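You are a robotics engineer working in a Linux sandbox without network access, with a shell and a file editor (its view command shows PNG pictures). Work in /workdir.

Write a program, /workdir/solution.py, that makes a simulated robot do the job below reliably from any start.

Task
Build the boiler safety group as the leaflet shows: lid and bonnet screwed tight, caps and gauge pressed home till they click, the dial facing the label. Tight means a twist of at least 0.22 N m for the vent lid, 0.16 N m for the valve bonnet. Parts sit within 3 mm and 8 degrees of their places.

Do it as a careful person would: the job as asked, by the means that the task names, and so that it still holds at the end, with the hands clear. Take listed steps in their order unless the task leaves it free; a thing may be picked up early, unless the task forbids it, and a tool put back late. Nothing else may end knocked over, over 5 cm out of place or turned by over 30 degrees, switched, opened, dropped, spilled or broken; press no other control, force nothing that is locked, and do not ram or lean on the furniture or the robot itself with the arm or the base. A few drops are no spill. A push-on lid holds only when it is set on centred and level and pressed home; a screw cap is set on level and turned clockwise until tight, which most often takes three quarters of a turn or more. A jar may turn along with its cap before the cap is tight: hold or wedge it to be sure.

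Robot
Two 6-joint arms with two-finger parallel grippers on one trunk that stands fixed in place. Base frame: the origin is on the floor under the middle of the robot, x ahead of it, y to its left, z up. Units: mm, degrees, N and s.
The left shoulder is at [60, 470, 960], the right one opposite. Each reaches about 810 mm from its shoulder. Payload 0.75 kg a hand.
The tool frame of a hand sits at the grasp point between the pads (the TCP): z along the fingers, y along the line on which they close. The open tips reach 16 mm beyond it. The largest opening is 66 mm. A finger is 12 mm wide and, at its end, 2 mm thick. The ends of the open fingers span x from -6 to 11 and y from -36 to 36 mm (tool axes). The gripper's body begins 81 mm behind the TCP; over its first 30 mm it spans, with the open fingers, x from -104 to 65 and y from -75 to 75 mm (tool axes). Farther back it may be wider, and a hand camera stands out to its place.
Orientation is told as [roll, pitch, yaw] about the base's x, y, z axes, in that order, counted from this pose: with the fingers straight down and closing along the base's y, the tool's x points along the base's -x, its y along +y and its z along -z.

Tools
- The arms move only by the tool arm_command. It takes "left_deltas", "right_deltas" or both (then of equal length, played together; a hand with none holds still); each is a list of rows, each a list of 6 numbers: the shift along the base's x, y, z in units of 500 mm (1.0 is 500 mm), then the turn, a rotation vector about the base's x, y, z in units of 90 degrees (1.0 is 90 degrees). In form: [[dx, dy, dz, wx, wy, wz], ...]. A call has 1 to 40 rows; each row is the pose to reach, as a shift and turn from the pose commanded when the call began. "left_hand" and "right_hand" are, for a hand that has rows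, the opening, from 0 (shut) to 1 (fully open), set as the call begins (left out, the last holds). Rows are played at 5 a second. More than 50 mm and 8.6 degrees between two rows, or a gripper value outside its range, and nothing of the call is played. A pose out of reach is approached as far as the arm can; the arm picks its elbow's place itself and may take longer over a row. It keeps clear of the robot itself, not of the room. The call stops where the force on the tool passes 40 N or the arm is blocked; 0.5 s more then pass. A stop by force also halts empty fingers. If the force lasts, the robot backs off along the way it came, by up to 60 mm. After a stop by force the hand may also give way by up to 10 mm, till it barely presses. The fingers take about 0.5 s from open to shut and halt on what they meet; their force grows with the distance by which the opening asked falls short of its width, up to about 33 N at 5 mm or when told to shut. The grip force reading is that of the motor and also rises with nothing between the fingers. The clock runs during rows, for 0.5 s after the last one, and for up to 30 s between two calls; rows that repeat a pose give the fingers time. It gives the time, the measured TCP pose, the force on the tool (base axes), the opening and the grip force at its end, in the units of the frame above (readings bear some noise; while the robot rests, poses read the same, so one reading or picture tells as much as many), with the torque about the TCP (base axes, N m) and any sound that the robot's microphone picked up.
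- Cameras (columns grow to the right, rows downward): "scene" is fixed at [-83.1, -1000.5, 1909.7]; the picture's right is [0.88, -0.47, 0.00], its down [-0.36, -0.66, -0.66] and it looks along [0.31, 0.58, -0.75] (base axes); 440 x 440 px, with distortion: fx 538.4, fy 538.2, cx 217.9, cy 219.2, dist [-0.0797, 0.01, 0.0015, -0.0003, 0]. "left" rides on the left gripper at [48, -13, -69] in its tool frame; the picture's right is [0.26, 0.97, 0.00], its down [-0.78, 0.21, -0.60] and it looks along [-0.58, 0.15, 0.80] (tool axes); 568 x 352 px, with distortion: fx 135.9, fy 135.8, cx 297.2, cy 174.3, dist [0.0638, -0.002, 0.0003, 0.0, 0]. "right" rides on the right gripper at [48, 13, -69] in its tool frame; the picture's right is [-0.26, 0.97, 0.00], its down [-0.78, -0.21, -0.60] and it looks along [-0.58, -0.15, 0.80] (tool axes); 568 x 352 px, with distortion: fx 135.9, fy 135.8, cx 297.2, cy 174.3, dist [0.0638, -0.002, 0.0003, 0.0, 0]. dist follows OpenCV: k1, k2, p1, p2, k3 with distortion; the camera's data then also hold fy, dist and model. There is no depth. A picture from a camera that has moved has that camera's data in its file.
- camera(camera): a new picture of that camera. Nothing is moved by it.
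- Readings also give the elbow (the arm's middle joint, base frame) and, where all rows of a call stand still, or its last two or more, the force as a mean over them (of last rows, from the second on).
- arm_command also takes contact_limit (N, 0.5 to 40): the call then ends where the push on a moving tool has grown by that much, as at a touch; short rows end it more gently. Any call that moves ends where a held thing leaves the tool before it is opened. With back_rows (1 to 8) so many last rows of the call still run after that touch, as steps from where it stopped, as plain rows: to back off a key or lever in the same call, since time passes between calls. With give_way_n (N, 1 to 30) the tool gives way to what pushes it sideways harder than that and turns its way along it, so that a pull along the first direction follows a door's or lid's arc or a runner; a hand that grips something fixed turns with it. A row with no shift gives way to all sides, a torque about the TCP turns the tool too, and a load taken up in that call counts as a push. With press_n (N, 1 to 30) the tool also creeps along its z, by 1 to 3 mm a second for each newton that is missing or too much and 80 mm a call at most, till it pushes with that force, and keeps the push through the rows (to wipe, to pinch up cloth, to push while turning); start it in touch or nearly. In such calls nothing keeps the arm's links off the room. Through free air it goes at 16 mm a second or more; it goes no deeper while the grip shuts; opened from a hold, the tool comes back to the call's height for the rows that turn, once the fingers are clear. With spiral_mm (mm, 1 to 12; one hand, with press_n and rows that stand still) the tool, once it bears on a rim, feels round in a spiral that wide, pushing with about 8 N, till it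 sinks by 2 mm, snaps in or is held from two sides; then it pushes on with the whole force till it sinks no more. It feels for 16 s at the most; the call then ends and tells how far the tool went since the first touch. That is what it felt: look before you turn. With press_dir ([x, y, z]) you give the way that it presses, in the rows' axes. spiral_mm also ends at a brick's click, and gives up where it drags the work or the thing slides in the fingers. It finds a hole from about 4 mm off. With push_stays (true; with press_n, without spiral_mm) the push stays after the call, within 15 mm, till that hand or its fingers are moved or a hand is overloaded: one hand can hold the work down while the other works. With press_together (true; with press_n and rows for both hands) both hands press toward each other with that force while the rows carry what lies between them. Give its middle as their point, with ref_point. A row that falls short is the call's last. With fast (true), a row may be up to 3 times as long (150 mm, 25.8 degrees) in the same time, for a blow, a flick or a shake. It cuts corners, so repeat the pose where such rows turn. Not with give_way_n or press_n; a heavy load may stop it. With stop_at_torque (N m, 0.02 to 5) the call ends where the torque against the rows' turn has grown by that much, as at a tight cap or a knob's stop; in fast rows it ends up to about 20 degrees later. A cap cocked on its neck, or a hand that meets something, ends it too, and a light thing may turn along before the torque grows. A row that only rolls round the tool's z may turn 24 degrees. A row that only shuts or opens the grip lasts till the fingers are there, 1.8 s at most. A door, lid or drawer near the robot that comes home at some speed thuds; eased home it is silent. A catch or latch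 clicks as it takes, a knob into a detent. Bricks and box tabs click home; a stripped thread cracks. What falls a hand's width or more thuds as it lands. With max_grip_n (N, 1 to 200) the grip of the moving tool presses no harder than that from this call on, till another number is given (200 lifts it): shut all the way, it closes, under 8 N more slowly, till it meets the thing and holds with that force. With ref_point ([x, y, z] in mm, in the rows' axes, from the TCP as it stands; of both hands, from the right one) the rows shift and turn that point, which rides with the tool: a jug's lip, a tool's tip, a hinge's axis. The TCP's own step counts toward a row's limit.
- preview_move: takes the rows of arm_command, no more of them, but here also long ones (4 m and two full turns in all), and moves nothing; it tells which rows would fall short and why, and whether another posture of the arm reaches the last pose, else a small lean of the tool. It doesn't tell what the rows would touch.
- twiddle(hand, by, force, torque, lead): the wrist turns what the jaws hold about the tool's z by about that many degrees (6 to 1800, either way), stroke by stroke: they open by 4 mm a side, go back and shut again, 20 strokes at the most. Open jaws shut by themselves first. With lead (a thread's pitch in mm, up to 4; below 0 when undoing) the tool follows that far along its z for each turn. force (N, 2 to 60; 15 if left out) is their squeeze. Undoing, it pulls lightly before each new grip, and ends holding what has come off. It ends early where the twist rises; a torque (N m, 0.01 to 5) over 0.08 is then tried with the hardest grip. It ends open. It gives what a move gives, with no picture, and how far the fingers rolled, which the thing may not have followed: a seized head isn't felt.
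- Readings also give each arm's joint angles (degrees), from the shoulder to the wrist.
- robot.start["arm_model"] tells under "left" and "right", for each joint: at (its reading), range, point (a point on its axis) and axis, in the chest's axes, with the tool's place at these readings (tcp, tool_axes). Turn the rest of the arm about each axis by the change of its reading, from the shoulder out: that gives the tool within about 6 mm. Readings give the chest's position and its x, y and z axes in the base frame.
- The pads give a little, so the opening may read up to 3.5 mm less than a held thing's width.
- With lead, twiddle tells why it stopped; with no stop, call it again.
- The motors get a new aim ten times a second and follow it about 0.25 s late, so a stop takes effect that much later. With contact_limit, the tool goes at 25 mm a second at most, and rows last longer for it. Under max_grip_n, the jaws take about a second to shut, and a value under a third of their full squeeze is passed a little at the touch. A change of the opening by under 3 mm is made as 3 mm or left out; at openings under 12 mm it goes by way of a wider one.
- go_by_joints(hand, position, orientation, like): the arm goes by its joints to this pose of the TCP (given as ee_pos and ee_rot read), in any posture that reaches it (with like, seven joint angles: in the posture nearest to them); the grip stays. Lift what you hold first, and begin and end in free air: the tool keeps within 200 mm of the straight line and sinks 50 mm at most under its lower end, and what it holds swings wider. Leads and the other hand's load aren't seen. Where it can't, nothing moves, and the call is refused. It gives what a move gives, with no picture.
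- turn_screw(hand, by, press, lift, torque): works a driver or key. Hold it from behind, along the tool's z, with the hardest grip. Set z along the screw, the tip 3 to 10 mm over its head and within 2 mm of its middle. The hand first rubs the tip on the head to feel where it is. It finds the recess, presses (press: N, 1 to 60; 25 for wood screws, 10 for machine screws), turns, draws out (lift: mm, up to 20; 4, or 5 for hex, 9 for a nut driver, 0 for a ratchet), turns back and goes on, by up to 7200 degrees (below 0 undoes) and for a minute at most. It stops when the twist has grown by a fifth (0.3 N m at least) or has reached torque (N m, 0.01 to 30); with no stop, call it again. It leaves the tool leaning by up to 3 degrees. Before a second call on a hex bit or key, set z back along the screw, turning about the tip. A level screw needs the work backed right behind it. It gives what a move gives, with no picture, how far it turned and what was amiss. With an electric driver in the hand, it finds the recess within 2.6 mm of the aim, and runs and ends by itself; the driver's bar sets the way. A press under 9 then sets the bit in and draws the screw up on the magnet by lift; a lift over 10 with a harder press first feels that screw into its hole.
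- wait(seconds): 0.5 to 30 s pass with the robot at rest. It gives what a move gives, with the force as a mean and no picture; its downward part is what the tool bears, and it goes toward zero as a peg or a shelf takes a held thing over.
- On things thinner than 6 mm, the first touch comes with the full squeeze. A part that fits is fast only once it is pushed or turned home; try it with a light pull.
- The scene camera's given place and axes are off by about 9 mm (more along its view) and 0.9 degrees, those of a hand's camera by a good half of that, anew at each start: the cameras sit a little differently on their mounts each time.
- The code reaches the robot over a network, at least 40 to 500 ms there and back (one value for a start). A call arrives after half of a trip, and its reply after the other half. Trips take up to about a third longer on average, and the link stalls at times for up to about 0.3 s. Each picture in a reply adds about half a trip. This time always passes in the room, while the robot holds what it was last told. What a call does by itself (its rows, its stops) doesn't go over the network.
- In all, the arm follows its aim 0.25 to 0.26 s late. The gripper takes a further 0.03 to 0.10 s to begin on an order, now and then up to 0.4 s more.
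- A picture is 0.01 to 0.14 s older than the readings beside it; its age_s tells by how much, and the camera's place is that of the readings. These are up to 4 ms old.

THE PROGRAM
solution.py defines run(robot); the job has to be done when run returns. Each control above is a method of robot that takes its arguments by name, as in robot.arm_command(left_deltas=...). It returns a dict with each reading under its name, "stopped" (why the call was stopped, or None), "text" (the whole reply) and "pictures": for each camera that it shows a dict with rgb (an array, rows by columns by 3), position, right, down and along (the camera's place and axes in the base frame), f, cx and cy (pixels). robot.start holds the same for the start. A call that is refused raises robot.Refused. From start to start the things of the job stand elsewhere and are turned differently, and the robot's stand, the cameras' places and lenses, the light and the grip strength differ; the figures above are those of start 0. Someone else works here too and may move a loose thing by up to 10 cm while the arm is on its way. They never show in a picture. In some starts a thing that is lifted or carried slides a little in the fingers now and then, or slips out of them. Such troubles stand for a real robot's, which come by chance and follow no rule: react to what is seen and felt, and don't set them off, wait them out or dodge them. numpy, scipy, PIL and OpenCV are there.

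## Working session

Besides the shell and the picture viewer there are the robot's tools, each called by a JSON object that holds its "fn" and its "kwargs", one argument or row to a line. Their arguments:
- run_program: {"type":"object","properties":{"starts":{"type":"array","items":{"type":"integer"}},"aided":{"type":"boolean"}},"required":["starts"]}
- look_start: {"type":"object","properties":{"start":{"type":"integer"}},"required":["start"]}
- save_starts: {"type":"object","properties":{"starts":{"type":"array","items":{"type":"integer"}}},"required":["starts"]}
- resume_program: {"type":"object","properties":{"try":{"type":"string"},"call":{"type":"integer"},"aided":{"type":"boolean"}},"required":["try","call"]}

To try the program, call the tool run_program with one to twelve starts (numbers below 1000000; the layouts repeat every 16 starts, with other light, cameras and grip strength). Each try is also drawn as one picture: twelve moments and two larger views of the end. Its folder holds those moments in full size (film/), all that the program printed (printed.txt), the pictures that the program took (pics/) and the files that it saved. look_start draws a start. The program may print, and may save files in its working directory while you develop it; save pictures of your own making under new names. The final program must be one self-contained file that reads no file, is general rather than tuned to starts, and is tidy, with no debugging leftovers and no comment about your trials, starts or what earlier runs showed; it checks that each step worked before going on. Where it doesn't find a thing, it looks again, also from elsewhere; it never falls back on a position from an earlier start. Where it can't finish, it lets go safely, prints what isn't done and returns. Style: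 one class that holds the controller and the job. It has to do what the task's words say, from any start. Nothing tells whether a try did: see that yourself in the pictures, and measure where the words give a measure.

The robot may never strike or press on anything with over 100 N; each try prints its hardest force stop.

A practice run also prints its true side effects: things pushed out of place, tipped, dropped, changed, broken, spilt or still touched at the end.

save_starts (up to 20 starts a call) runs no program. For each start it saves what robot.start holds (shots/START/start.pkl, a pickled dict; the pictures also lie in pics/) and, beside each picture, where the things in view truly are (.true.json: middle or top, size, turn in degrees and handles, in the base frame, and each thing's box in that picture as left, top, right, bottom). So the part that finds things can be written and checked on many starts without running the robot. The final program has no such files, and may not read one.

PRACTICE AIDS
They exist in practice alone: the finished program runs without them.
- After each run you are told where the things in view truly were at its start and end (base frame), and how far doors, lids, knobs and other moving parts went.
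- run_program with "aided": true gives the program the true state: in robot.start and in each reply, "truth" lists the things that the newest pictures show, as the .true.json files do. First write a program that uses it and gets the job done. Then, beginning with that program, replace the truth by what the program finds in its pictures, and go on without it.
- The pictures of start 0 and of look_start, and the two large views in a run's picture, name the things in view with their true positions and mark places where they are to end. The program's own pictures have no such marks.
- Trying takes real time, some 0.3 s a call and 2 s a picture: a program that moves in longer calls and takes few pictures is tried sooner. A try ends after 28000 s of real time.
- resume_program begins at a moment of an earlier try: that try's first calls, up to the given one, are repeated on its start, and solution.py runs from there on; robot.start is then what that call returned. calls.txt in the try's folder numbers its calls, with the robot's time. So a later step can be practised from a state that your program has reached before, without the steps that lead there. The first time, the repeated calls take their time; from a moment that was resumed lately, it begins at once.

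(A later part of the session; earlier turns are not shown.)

```bash
cd /workdir; grep -n "PECKS" -r src_bak_035 | head; sed -n '/def lower/,/def push_down/p' src_bak_035/n_job.py; cat dev/c.sh; cat dev/sp.py; cat dev/L.py | head -60
```

```text
src_bak_035/d_parts.py:81:PECKS = np.array([[0, 0, 0], [0, 0, 0], [1, 0, 0], [-1, 0, 0], [0, 1, 0], [0, -1, 0], [0, 0, 0], [1.2, 1.2, 0],
src_bak_035/n_job.py:97:        for aside in PECKS:
    def lower(self, arm, site, yaw, start, end, enough):
        """Lowers the held part in short moves. Returns whether its foot got below the height that is enough."""
        for height in np.linspace(start, end, int(np.ceil((start - end) / 12)) + 1)[1:]:
            self.slide(arm, self.upright(arm, site + height * Z, yaw), step=3, free=False)
            self.note('lower', arm.load, height, self.foot(arm) - site, arm.force.round())
            if self.foot(arm)[2] > max(height + 5, enough):
                return False
        return self.foot(arm)[2] < enough

    def insert(self, arm, step, end):
        """Carries the held part to its site and lowers it into place. Where it catches, it is measured and tried again."""
        part, yaw, height = arm.load, heading((invert(self.stand.pose) @ end)[:3, 0]), end[2, 3]
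        above, planned = step.site + (step.mouth + 5) * Z, part.grip
        self.travel(arm, self.upright(arm, above + 20 * Z, yaw))
        self.watch(arm, carry(self.stand.pose, above + 5 * Z))
        self.check_load(arm)
        step.reached = True
        for aside in PECKS:
            self.slide(arm, self.upright(arm, above + 3 * Z, yaw), step=6)
            self.check_load(arm)
            slid = abs(gap(part.grip, planned))
            if (slid[3:].max() > 8 or slid[:3].max() > 6) and not self.has_room(arm, self.upright(arm, step.site + height * Z, yaw)):
                raise Trouble(f'the {part.name} has slid in the fingers')
            self.steer(arm, self.upright(arm, above + aside, yaw), part.grip[:3, 3], .7)
            self.note('aimed', arm.load, self.foot(arm) - step.site)
            if self.lower(arm, step.site + aside, yaw, above[2], min(height - 2, step.mouth - 8), min(height + 3, step.mouth - 3)):
                return
        raise Trouble(f'the {part.name} does not go in')

    def has_room(self, arm, tool):
        return np.isfinite(self.rate(arm, rise(2) @ tool[None], np.array([arm.load.width]), self.obstacles(arm.load))[0])

    def push_down(self, arm, force, **options):
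sed 's/np.True_/T/g; s/True/T/g; s/False/F/g; s/stopped in row .* (\w* hand)//; s/; the commanded pose.*//' | cut -c1-${1:-175}
import sys,glob,re,collections
R=collections.defaultdict(list)
for d in sorted(glob.glob(f'/workdir/runs/{sys.argv[1]}_start*')):
    for l in open(d+'/notes.txt'):
        if ' spiral ' in l:
            w=l.split(); m=re.search(r'\[(.*?)\]',l).group(1); t=re.search(r'foot ([\d.-]+) tilt (\d+)',l); why=re.search(r'hand\): (.{14})',l)
            R[w[3]].append(f"{d[-2:]}:{w[0]} [{m}] {t.group(1)[:-2]}/t{t.group(2)} {why.group(1) if why else '-'}")
for k,v in R.items(): print(k,'; '.join(v))
import mk,pickle,glob,json,sys,time,os
open('/workdir/dev/_lib.py','w').write(mk.source())
from _lib import *
import _lib
sys.path.append('/workdir')
from tools_montage import montage
np.set_printoptions(precision=2,suppress=True,linewidth=200)
def oldviews():
    V=[]
    for c in pickle.load(open('cams.pkl','rb')):
        o=np.r_[c['S'][:2],732]; hid=c['hide'].astype(np.uint8); hid[:3]=hid[-3:]=1; hid[:,:3]=hid[:,-3:]=1
        V.append(Item(rgb=c['rgb'].astype(np.float32),balance=board_colour(log_colour(cv2.blur(c['rgb'],(3,3))),np.array([5.1,.01,-.29])),q=c['q'],camera=pose(c['t']-o,c['R']),focal=np.array([c['f'],c['fy']]),centre=np.array([c['cx'],c['cy']]),distortion=np.array(c['dist'],float),hidden=hid,side=c['h'],run=c['run'],truth=c['truth'],origin=o,w=c['w'],mount=pose(c['tm'],c['Rm']),read=pose(c['tp'],c['tR'])))
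    return V
def crop(v,P,half,n=260,pts=None,w=None,gamma=1):
    P=np.array(P,float); e=v.camera[:3,3]; z=unit(P-e); x=unit(np.cross(z,Z)); y=np.cross(z,x); D=np.linalg.norm(P-e)
    g=np.linspace(-half,half,n); im=sample(np.ascontiguousarray(v.rgb).astype(np.uint8),project(v,P+g[None,:,None]*x+g[:,None,None]*y),cv2.INTER_CUBIC,0)[...,::-1].copy()
    if gamma!=1: im=(255*(im/255.)**gamma).astype(np.uint8)
    if pts is not None:
        r=pts-e; u=np.c_[r@x,r@y]/(r@z)[:,None]*D
        for i,a in enumerate((u+half)/(2*half)*(n-1)):
            if abs(a).max()<5000: cv2.circle(im,tuple(np.round(a*8).astype(int)),8,(255,0,255) if w is None or w[i]>.3 else (255,255,0),-1,cv2.LINE_AA,3)
    return im
def full(v,pts=None,scale=2,w=None):
    im=cv2.resize(v.rgb[...,::-1].astype(np.uint8),None,fx=scale,fy=scale,interpolation=cv2.INTER_CUBIC)
    if pts is not None and len(pts):
        for i,u in enumerate(project(v,pts)):
            if abs(u).max()<3000: cv2.circle(im,tuple(np.round(((u+.5)*scale-.5)*8).astype(int)),7,(255,0,255) if w is None or w[i]>.3 else (255,255,0),-1,cv2.LINE_AA,3)
    return cv2.rotate(im,cv2.ROTATE_180)
def text(im,s,y=14): cv2.putText(im,s,(3,y),0,.45,(0,0,0),3); cv2.putText(im,s,(3,y),0,.45,(255,255,255),1); return im
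exec(open('/workdir/dev/rec.py').read().replace("_pk.load(","_U("),globals())
class _Un(pickle.Unpickler):
    def find_class(s,m,n): return globals()[n] if m in('__main__','<run_path>','solution') else super().find_class(m,n)
def _U(f): return _Un(f).load()
class Dummy:
    class Refused(Exception): pass
    def __init__(s): s.truth={}
def state(path):
    return load_state(SafetyGroupBuilder,Dummy(),'/workdir/runs/'+path+'.pkl')
def tmid(b,name):
    T=b.robot.truth; return np.array(T[name]['centre'])-[*T['safety group stand']['centre'][:2],732]
def surveyed(s):
    b=state(f'02{6 if s in (2,3,7,11,12) else 2}_start{s}/s1'); b.stand=Item(**vars(STAND)); b.parts={p.name:p for p in make_parts()}; b.views=[]
    for n,f in pickle.load(open('/workdir/dev/surv.pkl','rb'))[s].items(): b.parts[n].pose=f
    return b

def noted(run):
    f=open(f'/workdir/runs/{run}/views.pkl','rb'); out=[]
    while 1:
        try: d=Item(**_U(f))
        except EOFError: return out
        for v in d.views:
            v.rgb=cv2.imdecode(v.rgb,1); v.hidden=cv2.imdecode(v.hidden,0)
        out.append(d)
def scene(d):
    P={p.name:p for p in make_parts()}
    for n,f in d.poses.items(): P[n].pose=f
    st=Item(**dict(vars(STAND),pose=d.stand))
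    for v in d.views:
        v.rgb=v.rgb.astype(np.float32); v.arm=Item(rays=sight_lines(v,mesh(np.arange(.5,352,2),np.arange(.5,568,2))[:,::-1].copy()))
        ex=cast([BOARD,st],v.camera[:3,3],v.arm.rays[::7]@v.camera[:3,:3].T)[1]; bd=(ex==MATERIAL['wood'])&(v.hidden[::2,::2].ravel()[::7]==0)
```

```bash
cd /workdir; cat src/c_edges.py
```

```text
# ---------------------------------------------------------------------------------------------------- seeing

def project(view, points, camera=None):
    """Pixels of points; a camera pose other than the view's own may be given."""
    local = carry(invert(view.camera if camera is None else camera), points)
    depth = np.maximum(local[..., 2], 1e-3)
    x, y = local[..., 0] / depth, local[..., 1] / depth
    k1, k2, p1, p2, k3 = view.distortion
    r2 = np.minimum(x * x + y * y, 9)
    gain = 1 + r2 * (k1 + r2 * (k2 + r2 * k3))
    return np.stack([x * gain + 2 * p1 * x * y + p2 * (r2 + 2 * x * x),
                     y * gain + p1 * (r2 + 2 * y * y) + 2 * p2 * x * y], -1) * view.focal + view.centre


def sight_lines(view, pixels):
    """Directions of pixels in the camera's axes."""
    lens = np.array([[view.focal[0], 0, view.centre[0]], [0, view.focal[1], view.centre[1]], [0, 0, 1]])
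    flat = cv2.undistortPointsIter(pixels.reshape(-1, 1, 2), lens, view.distortion, None, None, (3, 50, 1e-8))
    return np.c_[flat[:, 0], np.ones(len(flat))]


def sample(image, pixels, method=cv2.INTER_LINEAR, outside=None):
    """The image at rows by columns of pixels."""
    border = dict(borderMode=cv2.BORDER_REPLICATE) if outside is None else dict(borderValue=outside)
    return cv2.remap(image, np.clip(pixels, -999, 9999).astype(np.float32), None, method, **border)


def cast(bodies, origin, directions):
    """How far each ray runs to the first solid, that solid's material and the number of its body."""
    solids = [(solid, body.pose @ solid.pose, k) for k, body in enumerate(bodies) for solid in body.solids]
    back = invert(np.array([frame for _, frame, _ in solids]))
    half = np.array([solid.half for solid, _, _ in solids])[:, None]
    is_round, bore = (np.array([getattr(solid, key) for solid, _, _ in solids])[:, None] for key in ('round', 'bore'))
    start = carry(back, np.reshape(origin, (-1, 3)))
    way = np.reshape(directions, (-1, 3)) @ back[:, :3, :3].swapaxes(1, 2)
    way = np.where(abs(way) < 1e-7, 1e-7, way)
    one, other = (-half - start) / way, (half - start) / way
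    low, high = np.minimum(one, other), np.maximum(one, other)
    a, b, c = (u[..., 0] * v[..., 0] + u[..., 1] * v[..., 1] for u, v in ((way, way), (start, way), (start, start)))
    outer, inner = (np.sqrt(np.maximum(b * b - a * (c - radius ** 2), 0)) for radius in (half[..., 0], bore))
    near = np.maximum(np.where(is_round, (-b - outer) / a, np.maximum(low[..., 0], low[..., 1])), low[..., 2])
    far = np.minimum(np.where(is_round, (outer - b) / a, np.minimum(high[..., 0], high[..., 1])), high[..., 2])
    near = np.where(abs(near * a + b) < inner, (inner - b) / a, near)
    reach = np.where((near < far) & (near > 0), near, np.inf)
    first, reach = reach.argmin(0), reach.min(0)
    hit = np.isfinite(reach)
    return (reach, np.where(hit, np.array([solid.material for solid, _, _ in solids])[first], MATERIAL['room']),
            np.where(hit, np.array([k for _, _, k in solids])[first], -1))


def outline(solid, eye, spacing):
    """Points on a solid's silhouette, its direction there and a way out of the solid, in the solid's frame."""
    half, lines, pieces = solid.half, [], []
    if solid.round:
        count = int(np.clip(2 * np.pi * half[0] / spacing, 12, 70))
        angles = (np.arange(count) + .5) * 2 * np.pi / count
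        ring = np.c_[np.cos(angles), np.sin(angles), np.zeros(count)]
        for end in (-1, 1):
            seen = end * eye[2] > half[2]
            out = ring[(ring @ eye > half[0]) != seen]
            pieces.append((out * half[0] + end * half[2] * Z, np.cross(Z, out), out + end * Z))
            out = ring[((ring @ eye < solid.bore) != seen) & (solid.bore > 0)]
            pieces.append((out * solid.bore + end * half[2] * Z, np.cross(Z, out), end * Z - out))
        if np.hypot(*eye[:2]) > half[0]:
            for side in (-1, 1):
                out = turn(Z * (heading(eye) + side * np.degrees(np.arccos(half[0] / np.hypot(*eye[:2])))))[:, 0]
                lines.append((out * half[0], 2, out))
    else:
        for i, j, k in ((0, 1, 2), (1, 2, 0), (2, 0, 1)):
            for u, v in ((-1, -1), (-1, 1), (1, -1), (1, 1)):
                if (u * eye[i] > half[i]) != (v * eye[j] > half[j]):
                    out = u * np.eye(3)[i] + v * np.eye(3)[j]
                    lines.append((out * half, k, out))
    for middle, k, out in lines:
        count = int(min(2 * half[k] / spacing + .6, 80))
        along = np.tile(np.eye(3)[k], (count, 1))
        points = middle + along * (half[k] * ((2 * np.arange(count)[:, None] + 1) / max(count, 1) - 1))
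        pieces.append((points, along, np.tile(out, (count, 1))))
    return [np.vstack(column) for column in zip(*pieces)] if pieces else [np.zeros((0, 3))] * 3


def edge_points(view, points, along, out):
    """Edge points with their outward normals in space and in the picture, and the pixels per mm across them."""
    normal = unit(np.cross(points - view.camera[:3, 3], along))
    normal *= np.sign(np.sum(normal * out, 1))[:, None]
    pixel = project(view, points)
    across = unit((project(view, points + .01 * unit(along)) - pixel)[:, ::-1] * [1, -1])
    gain = np.sum((project(view, points + .1 * normal) - pixel) * across, 1) / .1
    return Item(point=points, normal=normal, pixel=pixel, across=across * np.sign(gain)[:, None], gain=abs(gain))


def subset(edges, keep):
    return Item(**{key: value[keep] for key, value in vars(edges).items()})


def in_sight(view, points):
    """Which points lie inside the picture and are not behind the fingers."""
    local = carry(invert(view.camera), points)
    hidden = sample(view.hidden, project(view, points)[None], cv2.INTER_NEAREST, 1)[0]
    return (local[:, 2] > 10) & (np.hypot(local[:, 0], local[:, 1]) < 2.4 * local[:, 2]) & (hidden == 0)


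def contour(view, body, world, spacing=2.5):
    """The visible points of a body's silhouette at which it stands out from another material."""
    eye, pieces = view.camera[:3, 3], []
    for solid in body.solids:
        if solid.exact:
            frame = body.pose @ solid.pose
            local = carry(invert(frame), eye)
            distance = max(np.linalg.norm(np.maximum(abs(local) - solid.half, 0)), 40)
            points, along, out = outline(solid, local, spacing * distance / view.focal[0])
            pieces.append((carry(frame, points), along @ frame[:3, :3].T, out @ frame[:3, :3].T,
                           np.full(len(points), solid.material)))
    points, along, out, material = map(np.concatenate, zip(*pieces))
    edges = edge_points(view, points, along, out)
    edges.inside = edges.outside = material
    edges = subset(edges, in_sight(view, points))
    if len(edges.point):
        rays = edges.point - eye
        pixel = edges.normal * np.linalg.norm(rays, axis=1)[:, None] / view.focal[0]
        reach, seen, _ = cast(world, eye, np.vstack([rays + 1.5 * pixel, rays + .2 * pixel, rays - .1 * pixel]))
        reach, (edges.outside, beside, within) = reach[:len(rays)], seen.reshape(3, -1)
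        edges = subset(edges, (reach > .91) & (edges.outside != edges.inside) & (beside == edges.outside)
                       & (within == edges.inside))
    return edges


def find_edges(view, edges, radius):
    """Pixels from each edge point to the matching colour step in the picture, and how far that is trusted."""
    if not len(edges.point):
        return np.zeros(0), np.zeros(0)
    steps = np.arange(-radius - 3, radius + 3.01, .5)
    pixels = edges.pixel[:, None] + edges.across[:, None] * steps[:, None]
    aside = edges.across[:, None, ::-1] * [.8, -.8]
    colours = sum(sample(view.rgb, pixels + k * aside, cv2.INTER_CUBIC) / 3 for k in (-1, 0, 1))
    tone = log_colour(colours) - view.balance - COLOUR_MEAN[edges.outside, None]
    shade = np.clip(np.einsum('nkc,nc->nk', tone, CONTRAST[edges.inside, edges.outside]), -.1, 1)
    drop = (shade[:, 2:-10] + shade[:, 3:-9] + shade[:, 4:-8] - shade[:, 8:-4] - shade[:, 9:-3] - shade[:, 10:-2]) / 3
    score = drop * (1 - .35 * (steps[6:-6] / (radius + .5)) ** 2)
    score[sample(view.hidden, pixels[:, 6:-6], cv2.INTER_NEAREST, 1) > 0] = 0
    rows, best = np.arange(len(score)), score.argmax(1)
    strength = drop[rows, best] * (score[rows, best] > 0)
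    mix = np.einsum('nkc,nc->nk', colours, colours[rows, best + 2] - colours[rows, best + 10])
    slope = np.zeros_like(mix)
    slope[:, 2:-2] = mix[:, :-4] + mix[:, 1:-3] - mix[:, 3:-1] - mix[:, 4:]
    peak = best + 3 + slope[rows[:, None], best[:, None] + np.arange(3, 10)].argmax(1)
    before, top, after = (slope[rows, peak + k] for k in (-1, 0, 1))
    offset = steps[peak] + .5 * np.clip(.5 * (before - after) / np.minimum(before - 2 * top + after, -1e-6), -.5, .5)
    return offset, np.clip((strength - .2) / .3, 0, 1) * (top >= np.maximum(before, after))


def edge_motion(edges, pivot):
    """Pixels that each edge point moves per mm and degree of its body's motion about the pivot."""
    push = edges.normal * edges.gain[:, None]
    return np.c_[push, np.radians(np.cross(edges.point - pivot, push))]


def align(frame, spread, measure, radii):
    """Moves a pose, known to the given covariance, till the edges that measure(pose, radius) finds fit it.
    Columns of the edges' motion beyond the sixth stand for errors of the measurement, each with a spread of 1."""
    start, fit = frame, None
    for radius in radii:
        motion, offset, trust = measure(frame, radius)
        step, firmness, noise = np.zeros(motion.shape[1]), np.eye(motion.shape[1]), max(.7, radius / 3)
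        firmness[:6, :6] = np.linalg.inv(spread)
        for _ in range(6):
            weight = trust / (1 + ((offset - motion @ step) / max(.8, .5 * radius)) ** 2) ** 2
            lever = motion.T * weight / noise ** 2
            step = np.linalg.solve(lever @ motion + firmness, lever @ offset + firmness[:, :6] @ gap(start, frame))
        frame = nudge(frame, step[:6])
        fit = Item(pose=frame, information=lever @ motion, pull=lever @ (offset - motion @ step), count=len(offset),
                   support=weight.sum() / max(len(offset), 1))
    return fit


def behind_fingers(origin, directions, opening):
    """Which rays, given in the tool frame, run through a finger."""
    hit = np.zeros(len(directions), bool)
    for side in (-1, 1):
        start, ways = origin * [1, side, 1] - Y * opening / 2, (directions * [1, side, 1]).astype(np.float32)
        for front, back in zip(FINGER, FINGER[1:]):
            slope = (back - front)[1:] / (back - front)[0]
            signs = np.array([-1, 1, -1, 1])
            faces = np.vstack([signs[:, None] * np.c_[np.eye(2)[[0, 0, 1, 1]], -slope], Z, -Z])
            limits = np.r_[signs * (front[1:] - slope * front[0]), front[0], -back[0]]
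            rate = faces.astype(np.float32) @ ways.T + 1e-9
            reach = (limits - faces @ start).astype(np.float32)[:, None] / rate
            hit |= np.where(rate < 0, reach, 0).max(0) < np.where(rate > 0, reach, 1e9).min(0)
    return hit


def finger_edges(view, opening):
    """The sharp edges of both fingers, for a view whose camera is given in the tool frame."""
    pieces = []
    for side in (-1, 1):
        corners = (FINGER_CORNERS + Y * opening / 2) * [1, side, 1]
        for a, b, count in ((0, 1, 3), (1, 2, 24), (0, 3, 16)):
            points = np.linspace(corners[a], corners[b], count + 2)[1:-1]
            pieces.append((points, np.tile(corners[b] - corners[a], (count, 1)), points - corners.mean(0)))
    edges = edge_points(view, *map(np.vstack, zip(*pieces)))
    edges.inside, edges.outside = (np.full(len(edges.point), MATERIAL[name]) for name in ('finger', 'room'))
    return edges


def camera_mount(views, drawn):
    """Where the camera truly sits in the tool frame, from how it sees the fingers."""
    views = [Item(**dict(vars(view), camera=drawn, hidden=0 * view.hidden)) for view in views]
    shifts = mesh(*[np.arange(-18, 18.1, 1.5)] * 3)
    score = -np.sum(shifts ** 2, 1) / 3000
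    for view in views[:3]:
        edges = subset(finger_edges(view, view.opening), slice(None, None, 2))
        pixels = project(view, edges.point - shifts[:, None])
        light = cv2.GaussianBlur(log_colour(view.rgb)[..., 0], (0, 0), 1.2)
        rise_across = sample(light, pixels + 3 * edges.across) - sample(light, pixels - 3 * edges.across)
        score += np.clip(rise_across, -.3, 1).mean(1)

    def measure(mount, radius):
        found = []
        for view in views:
            view.camera = mount
            edges = finger_edges(view, view.opening)
            found.append((-edge_motion(edges, mount[:3, 3]), *find_edges(view, edges, radius)))
        return map(np.concatenate, zip(*found))
    return align(nudge(drawn, np.r_[shifts[score.argmax()], 0, 0, 0]), variance(5, .2), measure, (6, 4, 3, 2, 2)).pose


def variance(shift, angle):
    """The covariance of a pose from the spread of its shift and of its turn."""
    return np.diag(np.r_[np.ones(3) * shift, np.ones(3) * angle] ** 2)


def hinged(spread, axes, lever):
    """A covariance that is told in other axes and about a pivot; the lever leads from there to the pose."""
    change = np.kron(np.eye(2), axes)
    change[:3, 3:] = np.radians(np.cross(axes.T, lever).T)
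    return change @ spread @ change.T


def material_odds(view):
    """For each pixel, the likelihood of each material."""
    tone = log_colour(cv2.GaussianBlur(view.rgb, (0, 0), .6)) - view.balance
    tone[..., 1] += (view.rgb[..., 0] > 249) * np.clip(-tone[..., 1], 0, .12)
    odds = [(1 + np.sum(((tone - mean) / spread) ** 2, -1) / 6) ** -4.5 / spread.prod()
            for mean, spread in zip(COLOUR_MEAN.astype(np.float32), COLOUR_SPREAD.astype(np.float32))]
    odds[MATERIAL['brass']] += np.float32(3000) * ((view.rgb[..., 0] > 247) & (view.rgb[..., 1] > 232))
    return dict(zip(COLOURS, odds))


def from_above(view, image, places, height):
    """An image of the view laid onto a level grid of places, and where that grid is in sight."""
    points = np.concatenate([places, np.full(places.shape[:-1] + (1,), height)], -1)
    pixels = project(view, points)
    local = carry(invert(view.camera), points)
    seen = (sample(view.hidden, pixels, cv2.INTER_NEAREST, 1) == 0) & (local[..., 2] > 0)
    return sample(image, pixels) * seen, seen


def find_stand(view):
    """The stand's x, y and yaw in the frame of a view's camera pose, and how well it matches there."""
    xs, ys = np.arange(-420, 420, 6.), np.arange(-600, 600, 6.)
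    odds = material_odds(view)
    total = sum(odds.values())
    maps = {name: from_above(view, odds[name] / total, mesh(xs, ys).reshape(len(xs), -1, 2), 8)[0]
            for name in ('plate', 'wood', 'brass')}
    best = (0, None)
    for yaw in range(-60, 61, 5):
        x, y = abs(mesh(*[np.arange(-180, 181, 6.)] * 2) @ spin(2, yaw)[:2, :2]).T.reshape(2, 61, 61)
        plate, bar, near = (x < 55) & (y < 120), (x < 25) & (y < 95), (x < 100) & (y < 165)
        patterns = {'plate': plate & ~bar, 'wood': near & ~plate, 'brass': plate}
        shares = [cv2.filter2D(maps[name], -1, pattern / pattern.sum(), borderType=cv2.BORDER_CONSTANT)
                  for name, pattern in patterns.items()]
        score = shares[0] * shares[1] * np.minimum(shares[2] * 8, 1)
        i, j = np.unravel_index(score.argmax(), score.shape)
        best = max(best, (score[i, j], (xs[i], ys[j], yaw)), key=lambda pair: pair[0])
    return best[1], best[0]
```

```bash
cd /workdir/runs; for r in 039_start166 039_start183; do echo == $r; grep -n -B4 -A1 "TROUBLE" $r/notes.txt | sh ../dev/c.sh 150 | cut -d: -f2- | head -50; done; cd ../dev; python sp.py 039 | cut -c1-900
```

```text
== 039_start166
113-397 882 seat collar (106.4 0.85 57) (106.5 0.85 56) (106.6 0.85 56) (106.6 0.85 57) [-0.0 -0.5 0.4 1.6 1.2 -0.0]  |T [1.0 -75.0 110.0] err [-1.1 0
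114-402 894 find bonnet (0.71 0.71 0.71 0.71 0.32)  |T [164.0 -27.0 18.0] err [-0.2 1.9 1.1] foot -4.0 tilt 93/93
115-404 905 take bonnet right w 37.4 cost 86 lean 37 F score 0.71 [0.0 -0.3 0.1]  |T [164.0 -27.0 18.0] err [-0.3 1.3 1.1] foot -4.0 tilt 93/93
116-409 914 shut bonnet [-1.0 0.7 1.7] [0.2 0.5 -0.1] 36.4  |T [165.0 -26.0 18.0] err [-1.3 0.3 1.1] foot -5.0 tilt 94/93
411 919 TROUBLE  the valve bonnet slipped out of the fingers  heard: thud : the held thing left the tool
118-420 936 find bonnet (0.74 0.74 0.35)  |T [42.0 -199.0 18.0] err [0.9 -0.1 1.1] foot -5.0 tilt 93/93
119-422 943 take bonnet right w 34.6 cost 11 lean 33 T score 0.80 [-0.3 -0.6 0.1]  |T [42.0 -199.0 18.0] err [0.5 -0.6 1.0] foot -5.0 tilt 93/93
120-426 951 shut bonnet [-0.5 -0.1 0.7] [1.5 -0.3 -0.1] 33  |T [44.0 -199.0 18.0] err [-1.5 -0.6 1.0] foot -6.0 tilt 93/93
427 953 TROUBLE  the valve bonnet slipped out of the fingers  : the held thing left the tool
122-436 969 find bonnet (0.73 0.73 0.34)  |T [46.0 -195.0 18.0] err [-0.5 0.4 1.1] foot -7.0 tilt 93/93
--
135-466 1038 aimed bonnet [-1.1 -0.7 130.1] 83  |T [1.0 -72.0 155.0] err [-1.9 -2.2 0.9] foot 128.0 tilt 2/2
136-467 1040 lower bonnet 119 [0.3 2.2 127.1] [-5.0 -2.0 6.0]  |T [2.0 -71.0 152.0] err [-1.6 -0.7 1.0] foot 126.0 tilt 1/1
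 it sank and bears again,
138-471 1051 load bonnet ([0.6 -0.1 -3.8 7.6] 0.63 222) ([0.7 -0.2 -3.9 7.9] 0.64 222)  |T [6.0 -72.0 170.0] err [-0.8 -2.0 -0.5] foot 141.0 tilt 7/7
471 1051 TROUBLE  the valve bonnet has slid in the fingers 
140-476 1065 load bonnet ([0.1 -0.2 -0.0 0.6] 0.8 154) ([0.1 -0.2 0.0 0.7] 0.8 154)  |T [41.0 -198.0 40.0] err [0.4 -1.1 1.0] foot 15.0 tilt 94/94
== 039_start183
29-129 271 seat washer (88.5 0.72 157) (88.5 0.72 157) (88.6 0.71 156) (90.9 0.23 197) [-0.4 0.4 0.4 -0.1 0.0 -0.0]  |T [0.0 75.0 89.0] err [-0.1 1.4 
30-134 281 find lid (0.82 0.82 0.73 0.47)  |T [114.0 88.0 16.0] err [0.8 0.1 -0.1] foot 0.0 tilt 0/0
31-136 285 take lid left w 50.2 cost 27 lean 50 T score 0.83 [-0.0 0.7 0.1]  |T [114.0 88.0 16.0] err [0.7 0.8 -0.0] foot 0.0 tilt 0/1
32-141 294 shut lid [-0.4 -0.5 -0.4] [0.1 0.1 -0.2] 48.2  |T [113.0 87.0 16.0] err [1.7 1.8 -0.0] foot 0.0 tilt 0/1
143 298 TROUBLE  the vent lid slipped out of the fingers  heard: thud : the held thing left the tool
34-151 309 find lid (0.83 0.83 0.58 0.5)  |T [113.0 108.0 16.0] err [0.6 -0.2 -0.2] foot 0.0 tilt 0/0
washer 63:99 [-0.1 -2.6 88.7] 86/t16 it sank and be; 70:145 [0.5 -1.2 88.5] 84/t18 the held thing; 75:114 [4.5 -4.3 88.7] 76/t35 it sank and be; 83:113 [2.6 -1.4 87.4] 87/t3 it sank and be; 83:124 [-2.0 1.9 86.1] 88/t0 -; 87:110 [2.8 -1.0 90.3] 87/t15 it sank and be; 87:117 [6.9 -5.5 92.1] 84/t22 it sank and be
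float 66:67 [6.8 8.1 101.9] 101/t0 -; 66:76 [2.7 2.8 61.6] 59/t3 it sank and be; 69:67 [3.4 2.1 60.2] 60/t0 it sank and be; 70:70 [8.7 -1.1 102.1] 99/t7 -; 75:70 [2.0 -0.2 101.9] 98/t7 -; 75:80 [0.7 -0.8 61.9] 60/t1 -; 83:71 [2.4 -3.4 61.3] 60/t0 it sank and be; 83:81 [2.7 -1.2 61.3] 60/t2 it sank and be; 87:68 [3.1 1.0 61.0] 60/t0 it sank and be; 87:75 [2.5 -1.6 61.2] 60/t2 it sank and be
lid 66:148 [0.0 -2.9 94.7] 95/t0 it sank and be; 69:176 [-1.8 0.3 94.8] 94/t6 -; 70:185 [-2.2 -1.6 95.8] 95/t0 it sank and be; 83:176 [3.3 -3.3 95.9] 95/t0 it sank and be; 87:189 [-0.9 4.1 95.7] 95/t0 it sank and be
cap 66:249 [4.4 -0.5 113.4] 114/t1 it sank and be; 66:601 [0.7 -6.5 131.1] 130/t0 -; 70:273 [1.4 1.2 115.9] 113/t12 it sank and be; 70:522 [1.2 2.7 122.3] 122/t1 it sank and be; 75:273 [0.5 1.3 115.1] 113/t6 it sank and be; 83:269 [1.2 -3.9 115.1] 115/t1 it sank and be; 83:522 [-0.7 -2.4 122.5] 121/t1 it sank and be; 87:292 [1.2 -2.0 114.3] 114/t1 it sank and be
spindle 66:280 [7.9 0.8 85.8] 87/t11 -; 69:293 [9.3 3.1 67.1] 65/t14 it sank and be; 70:306 [8.8 -5.6 89.6] 89/t10 -; 83:306 [2.4 1.5 66.9] 66/t0 it sank and be; 87:322 [1.1 1.4 87.7] 89/t4 -
spring 66:320 [1.9 0.7 73.1] 72/t14 it sank and be; 83:343 [-1.8 7.5 126.4] 126/t2 -; 87:365 [5.6 3.1 110.4] 110/t19 it sank and be; 87:374 [3.7 2.8 77.0] 77/t5 it sank and be
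collar 66:366 [7.0 3.5 126.8] 124/t8 -; 66:375 [2.2 15.4 127.3] 126/t0 -; 66:384 [1.7 -1.6 126.8] 126/t1 -; 69:362 [3.6 7.6 127.4] 126/t4 -; 87:421 [5.1 -9.3 125.7] 125/t3 -; 87:430 [2.8 -0.0 103.8] 105/t4 -
bonnet 66:459 [4.1 -0.1 101.3] 100/t2 -; 66:468 [-3.6 1.0 102.0] 100/t6 it sank and be; 66:510 [-1.1 0.6 83.5] 83/t0 it sank and be; 69:405 [-2.4 0.5 82.8] 83/t0 it sank and be; 70:422 [-1.0 0.1 83.6] 81/t8 it sank and be; 83:423 [1.8 -2.7 101.5] 100/t2 -; 83:436 [0.3 0.8 83.6] 83/t0 it sank and be; 87:491 [-0.3 -0.8 89.2] 89/t3 it sank and be
gauge 69:568 [-0.7 -5.8 61.9] 60/t2 it sank and be; 69:598 [-0.5 -0.9 61.1] 59/t4 it sank and be; 70:603 [-1.6 -2.7 62.1] 60/t3 it sank and be; 83:581 [5.8 -7.3 72.4] 71/t3 -; 83:590 [1.6 -0.3 61.8] 60/t3 it sank and be; 83:621 [1.3 4.2 71.2] 70/t2 -; 83:629 [2.6 0.3 72.6] 70/t5 -; 83:638 [0.7 2.3 61.1] 60/t0 it sank and be; 87:642 [-1.7 -2.4 72.6] 72/t0 -; 87:651 [0.8 -2.5 61.2] 60/t3 it sank and be; 87:717 [0.4 0.6 60.0] 59/t3 -
```

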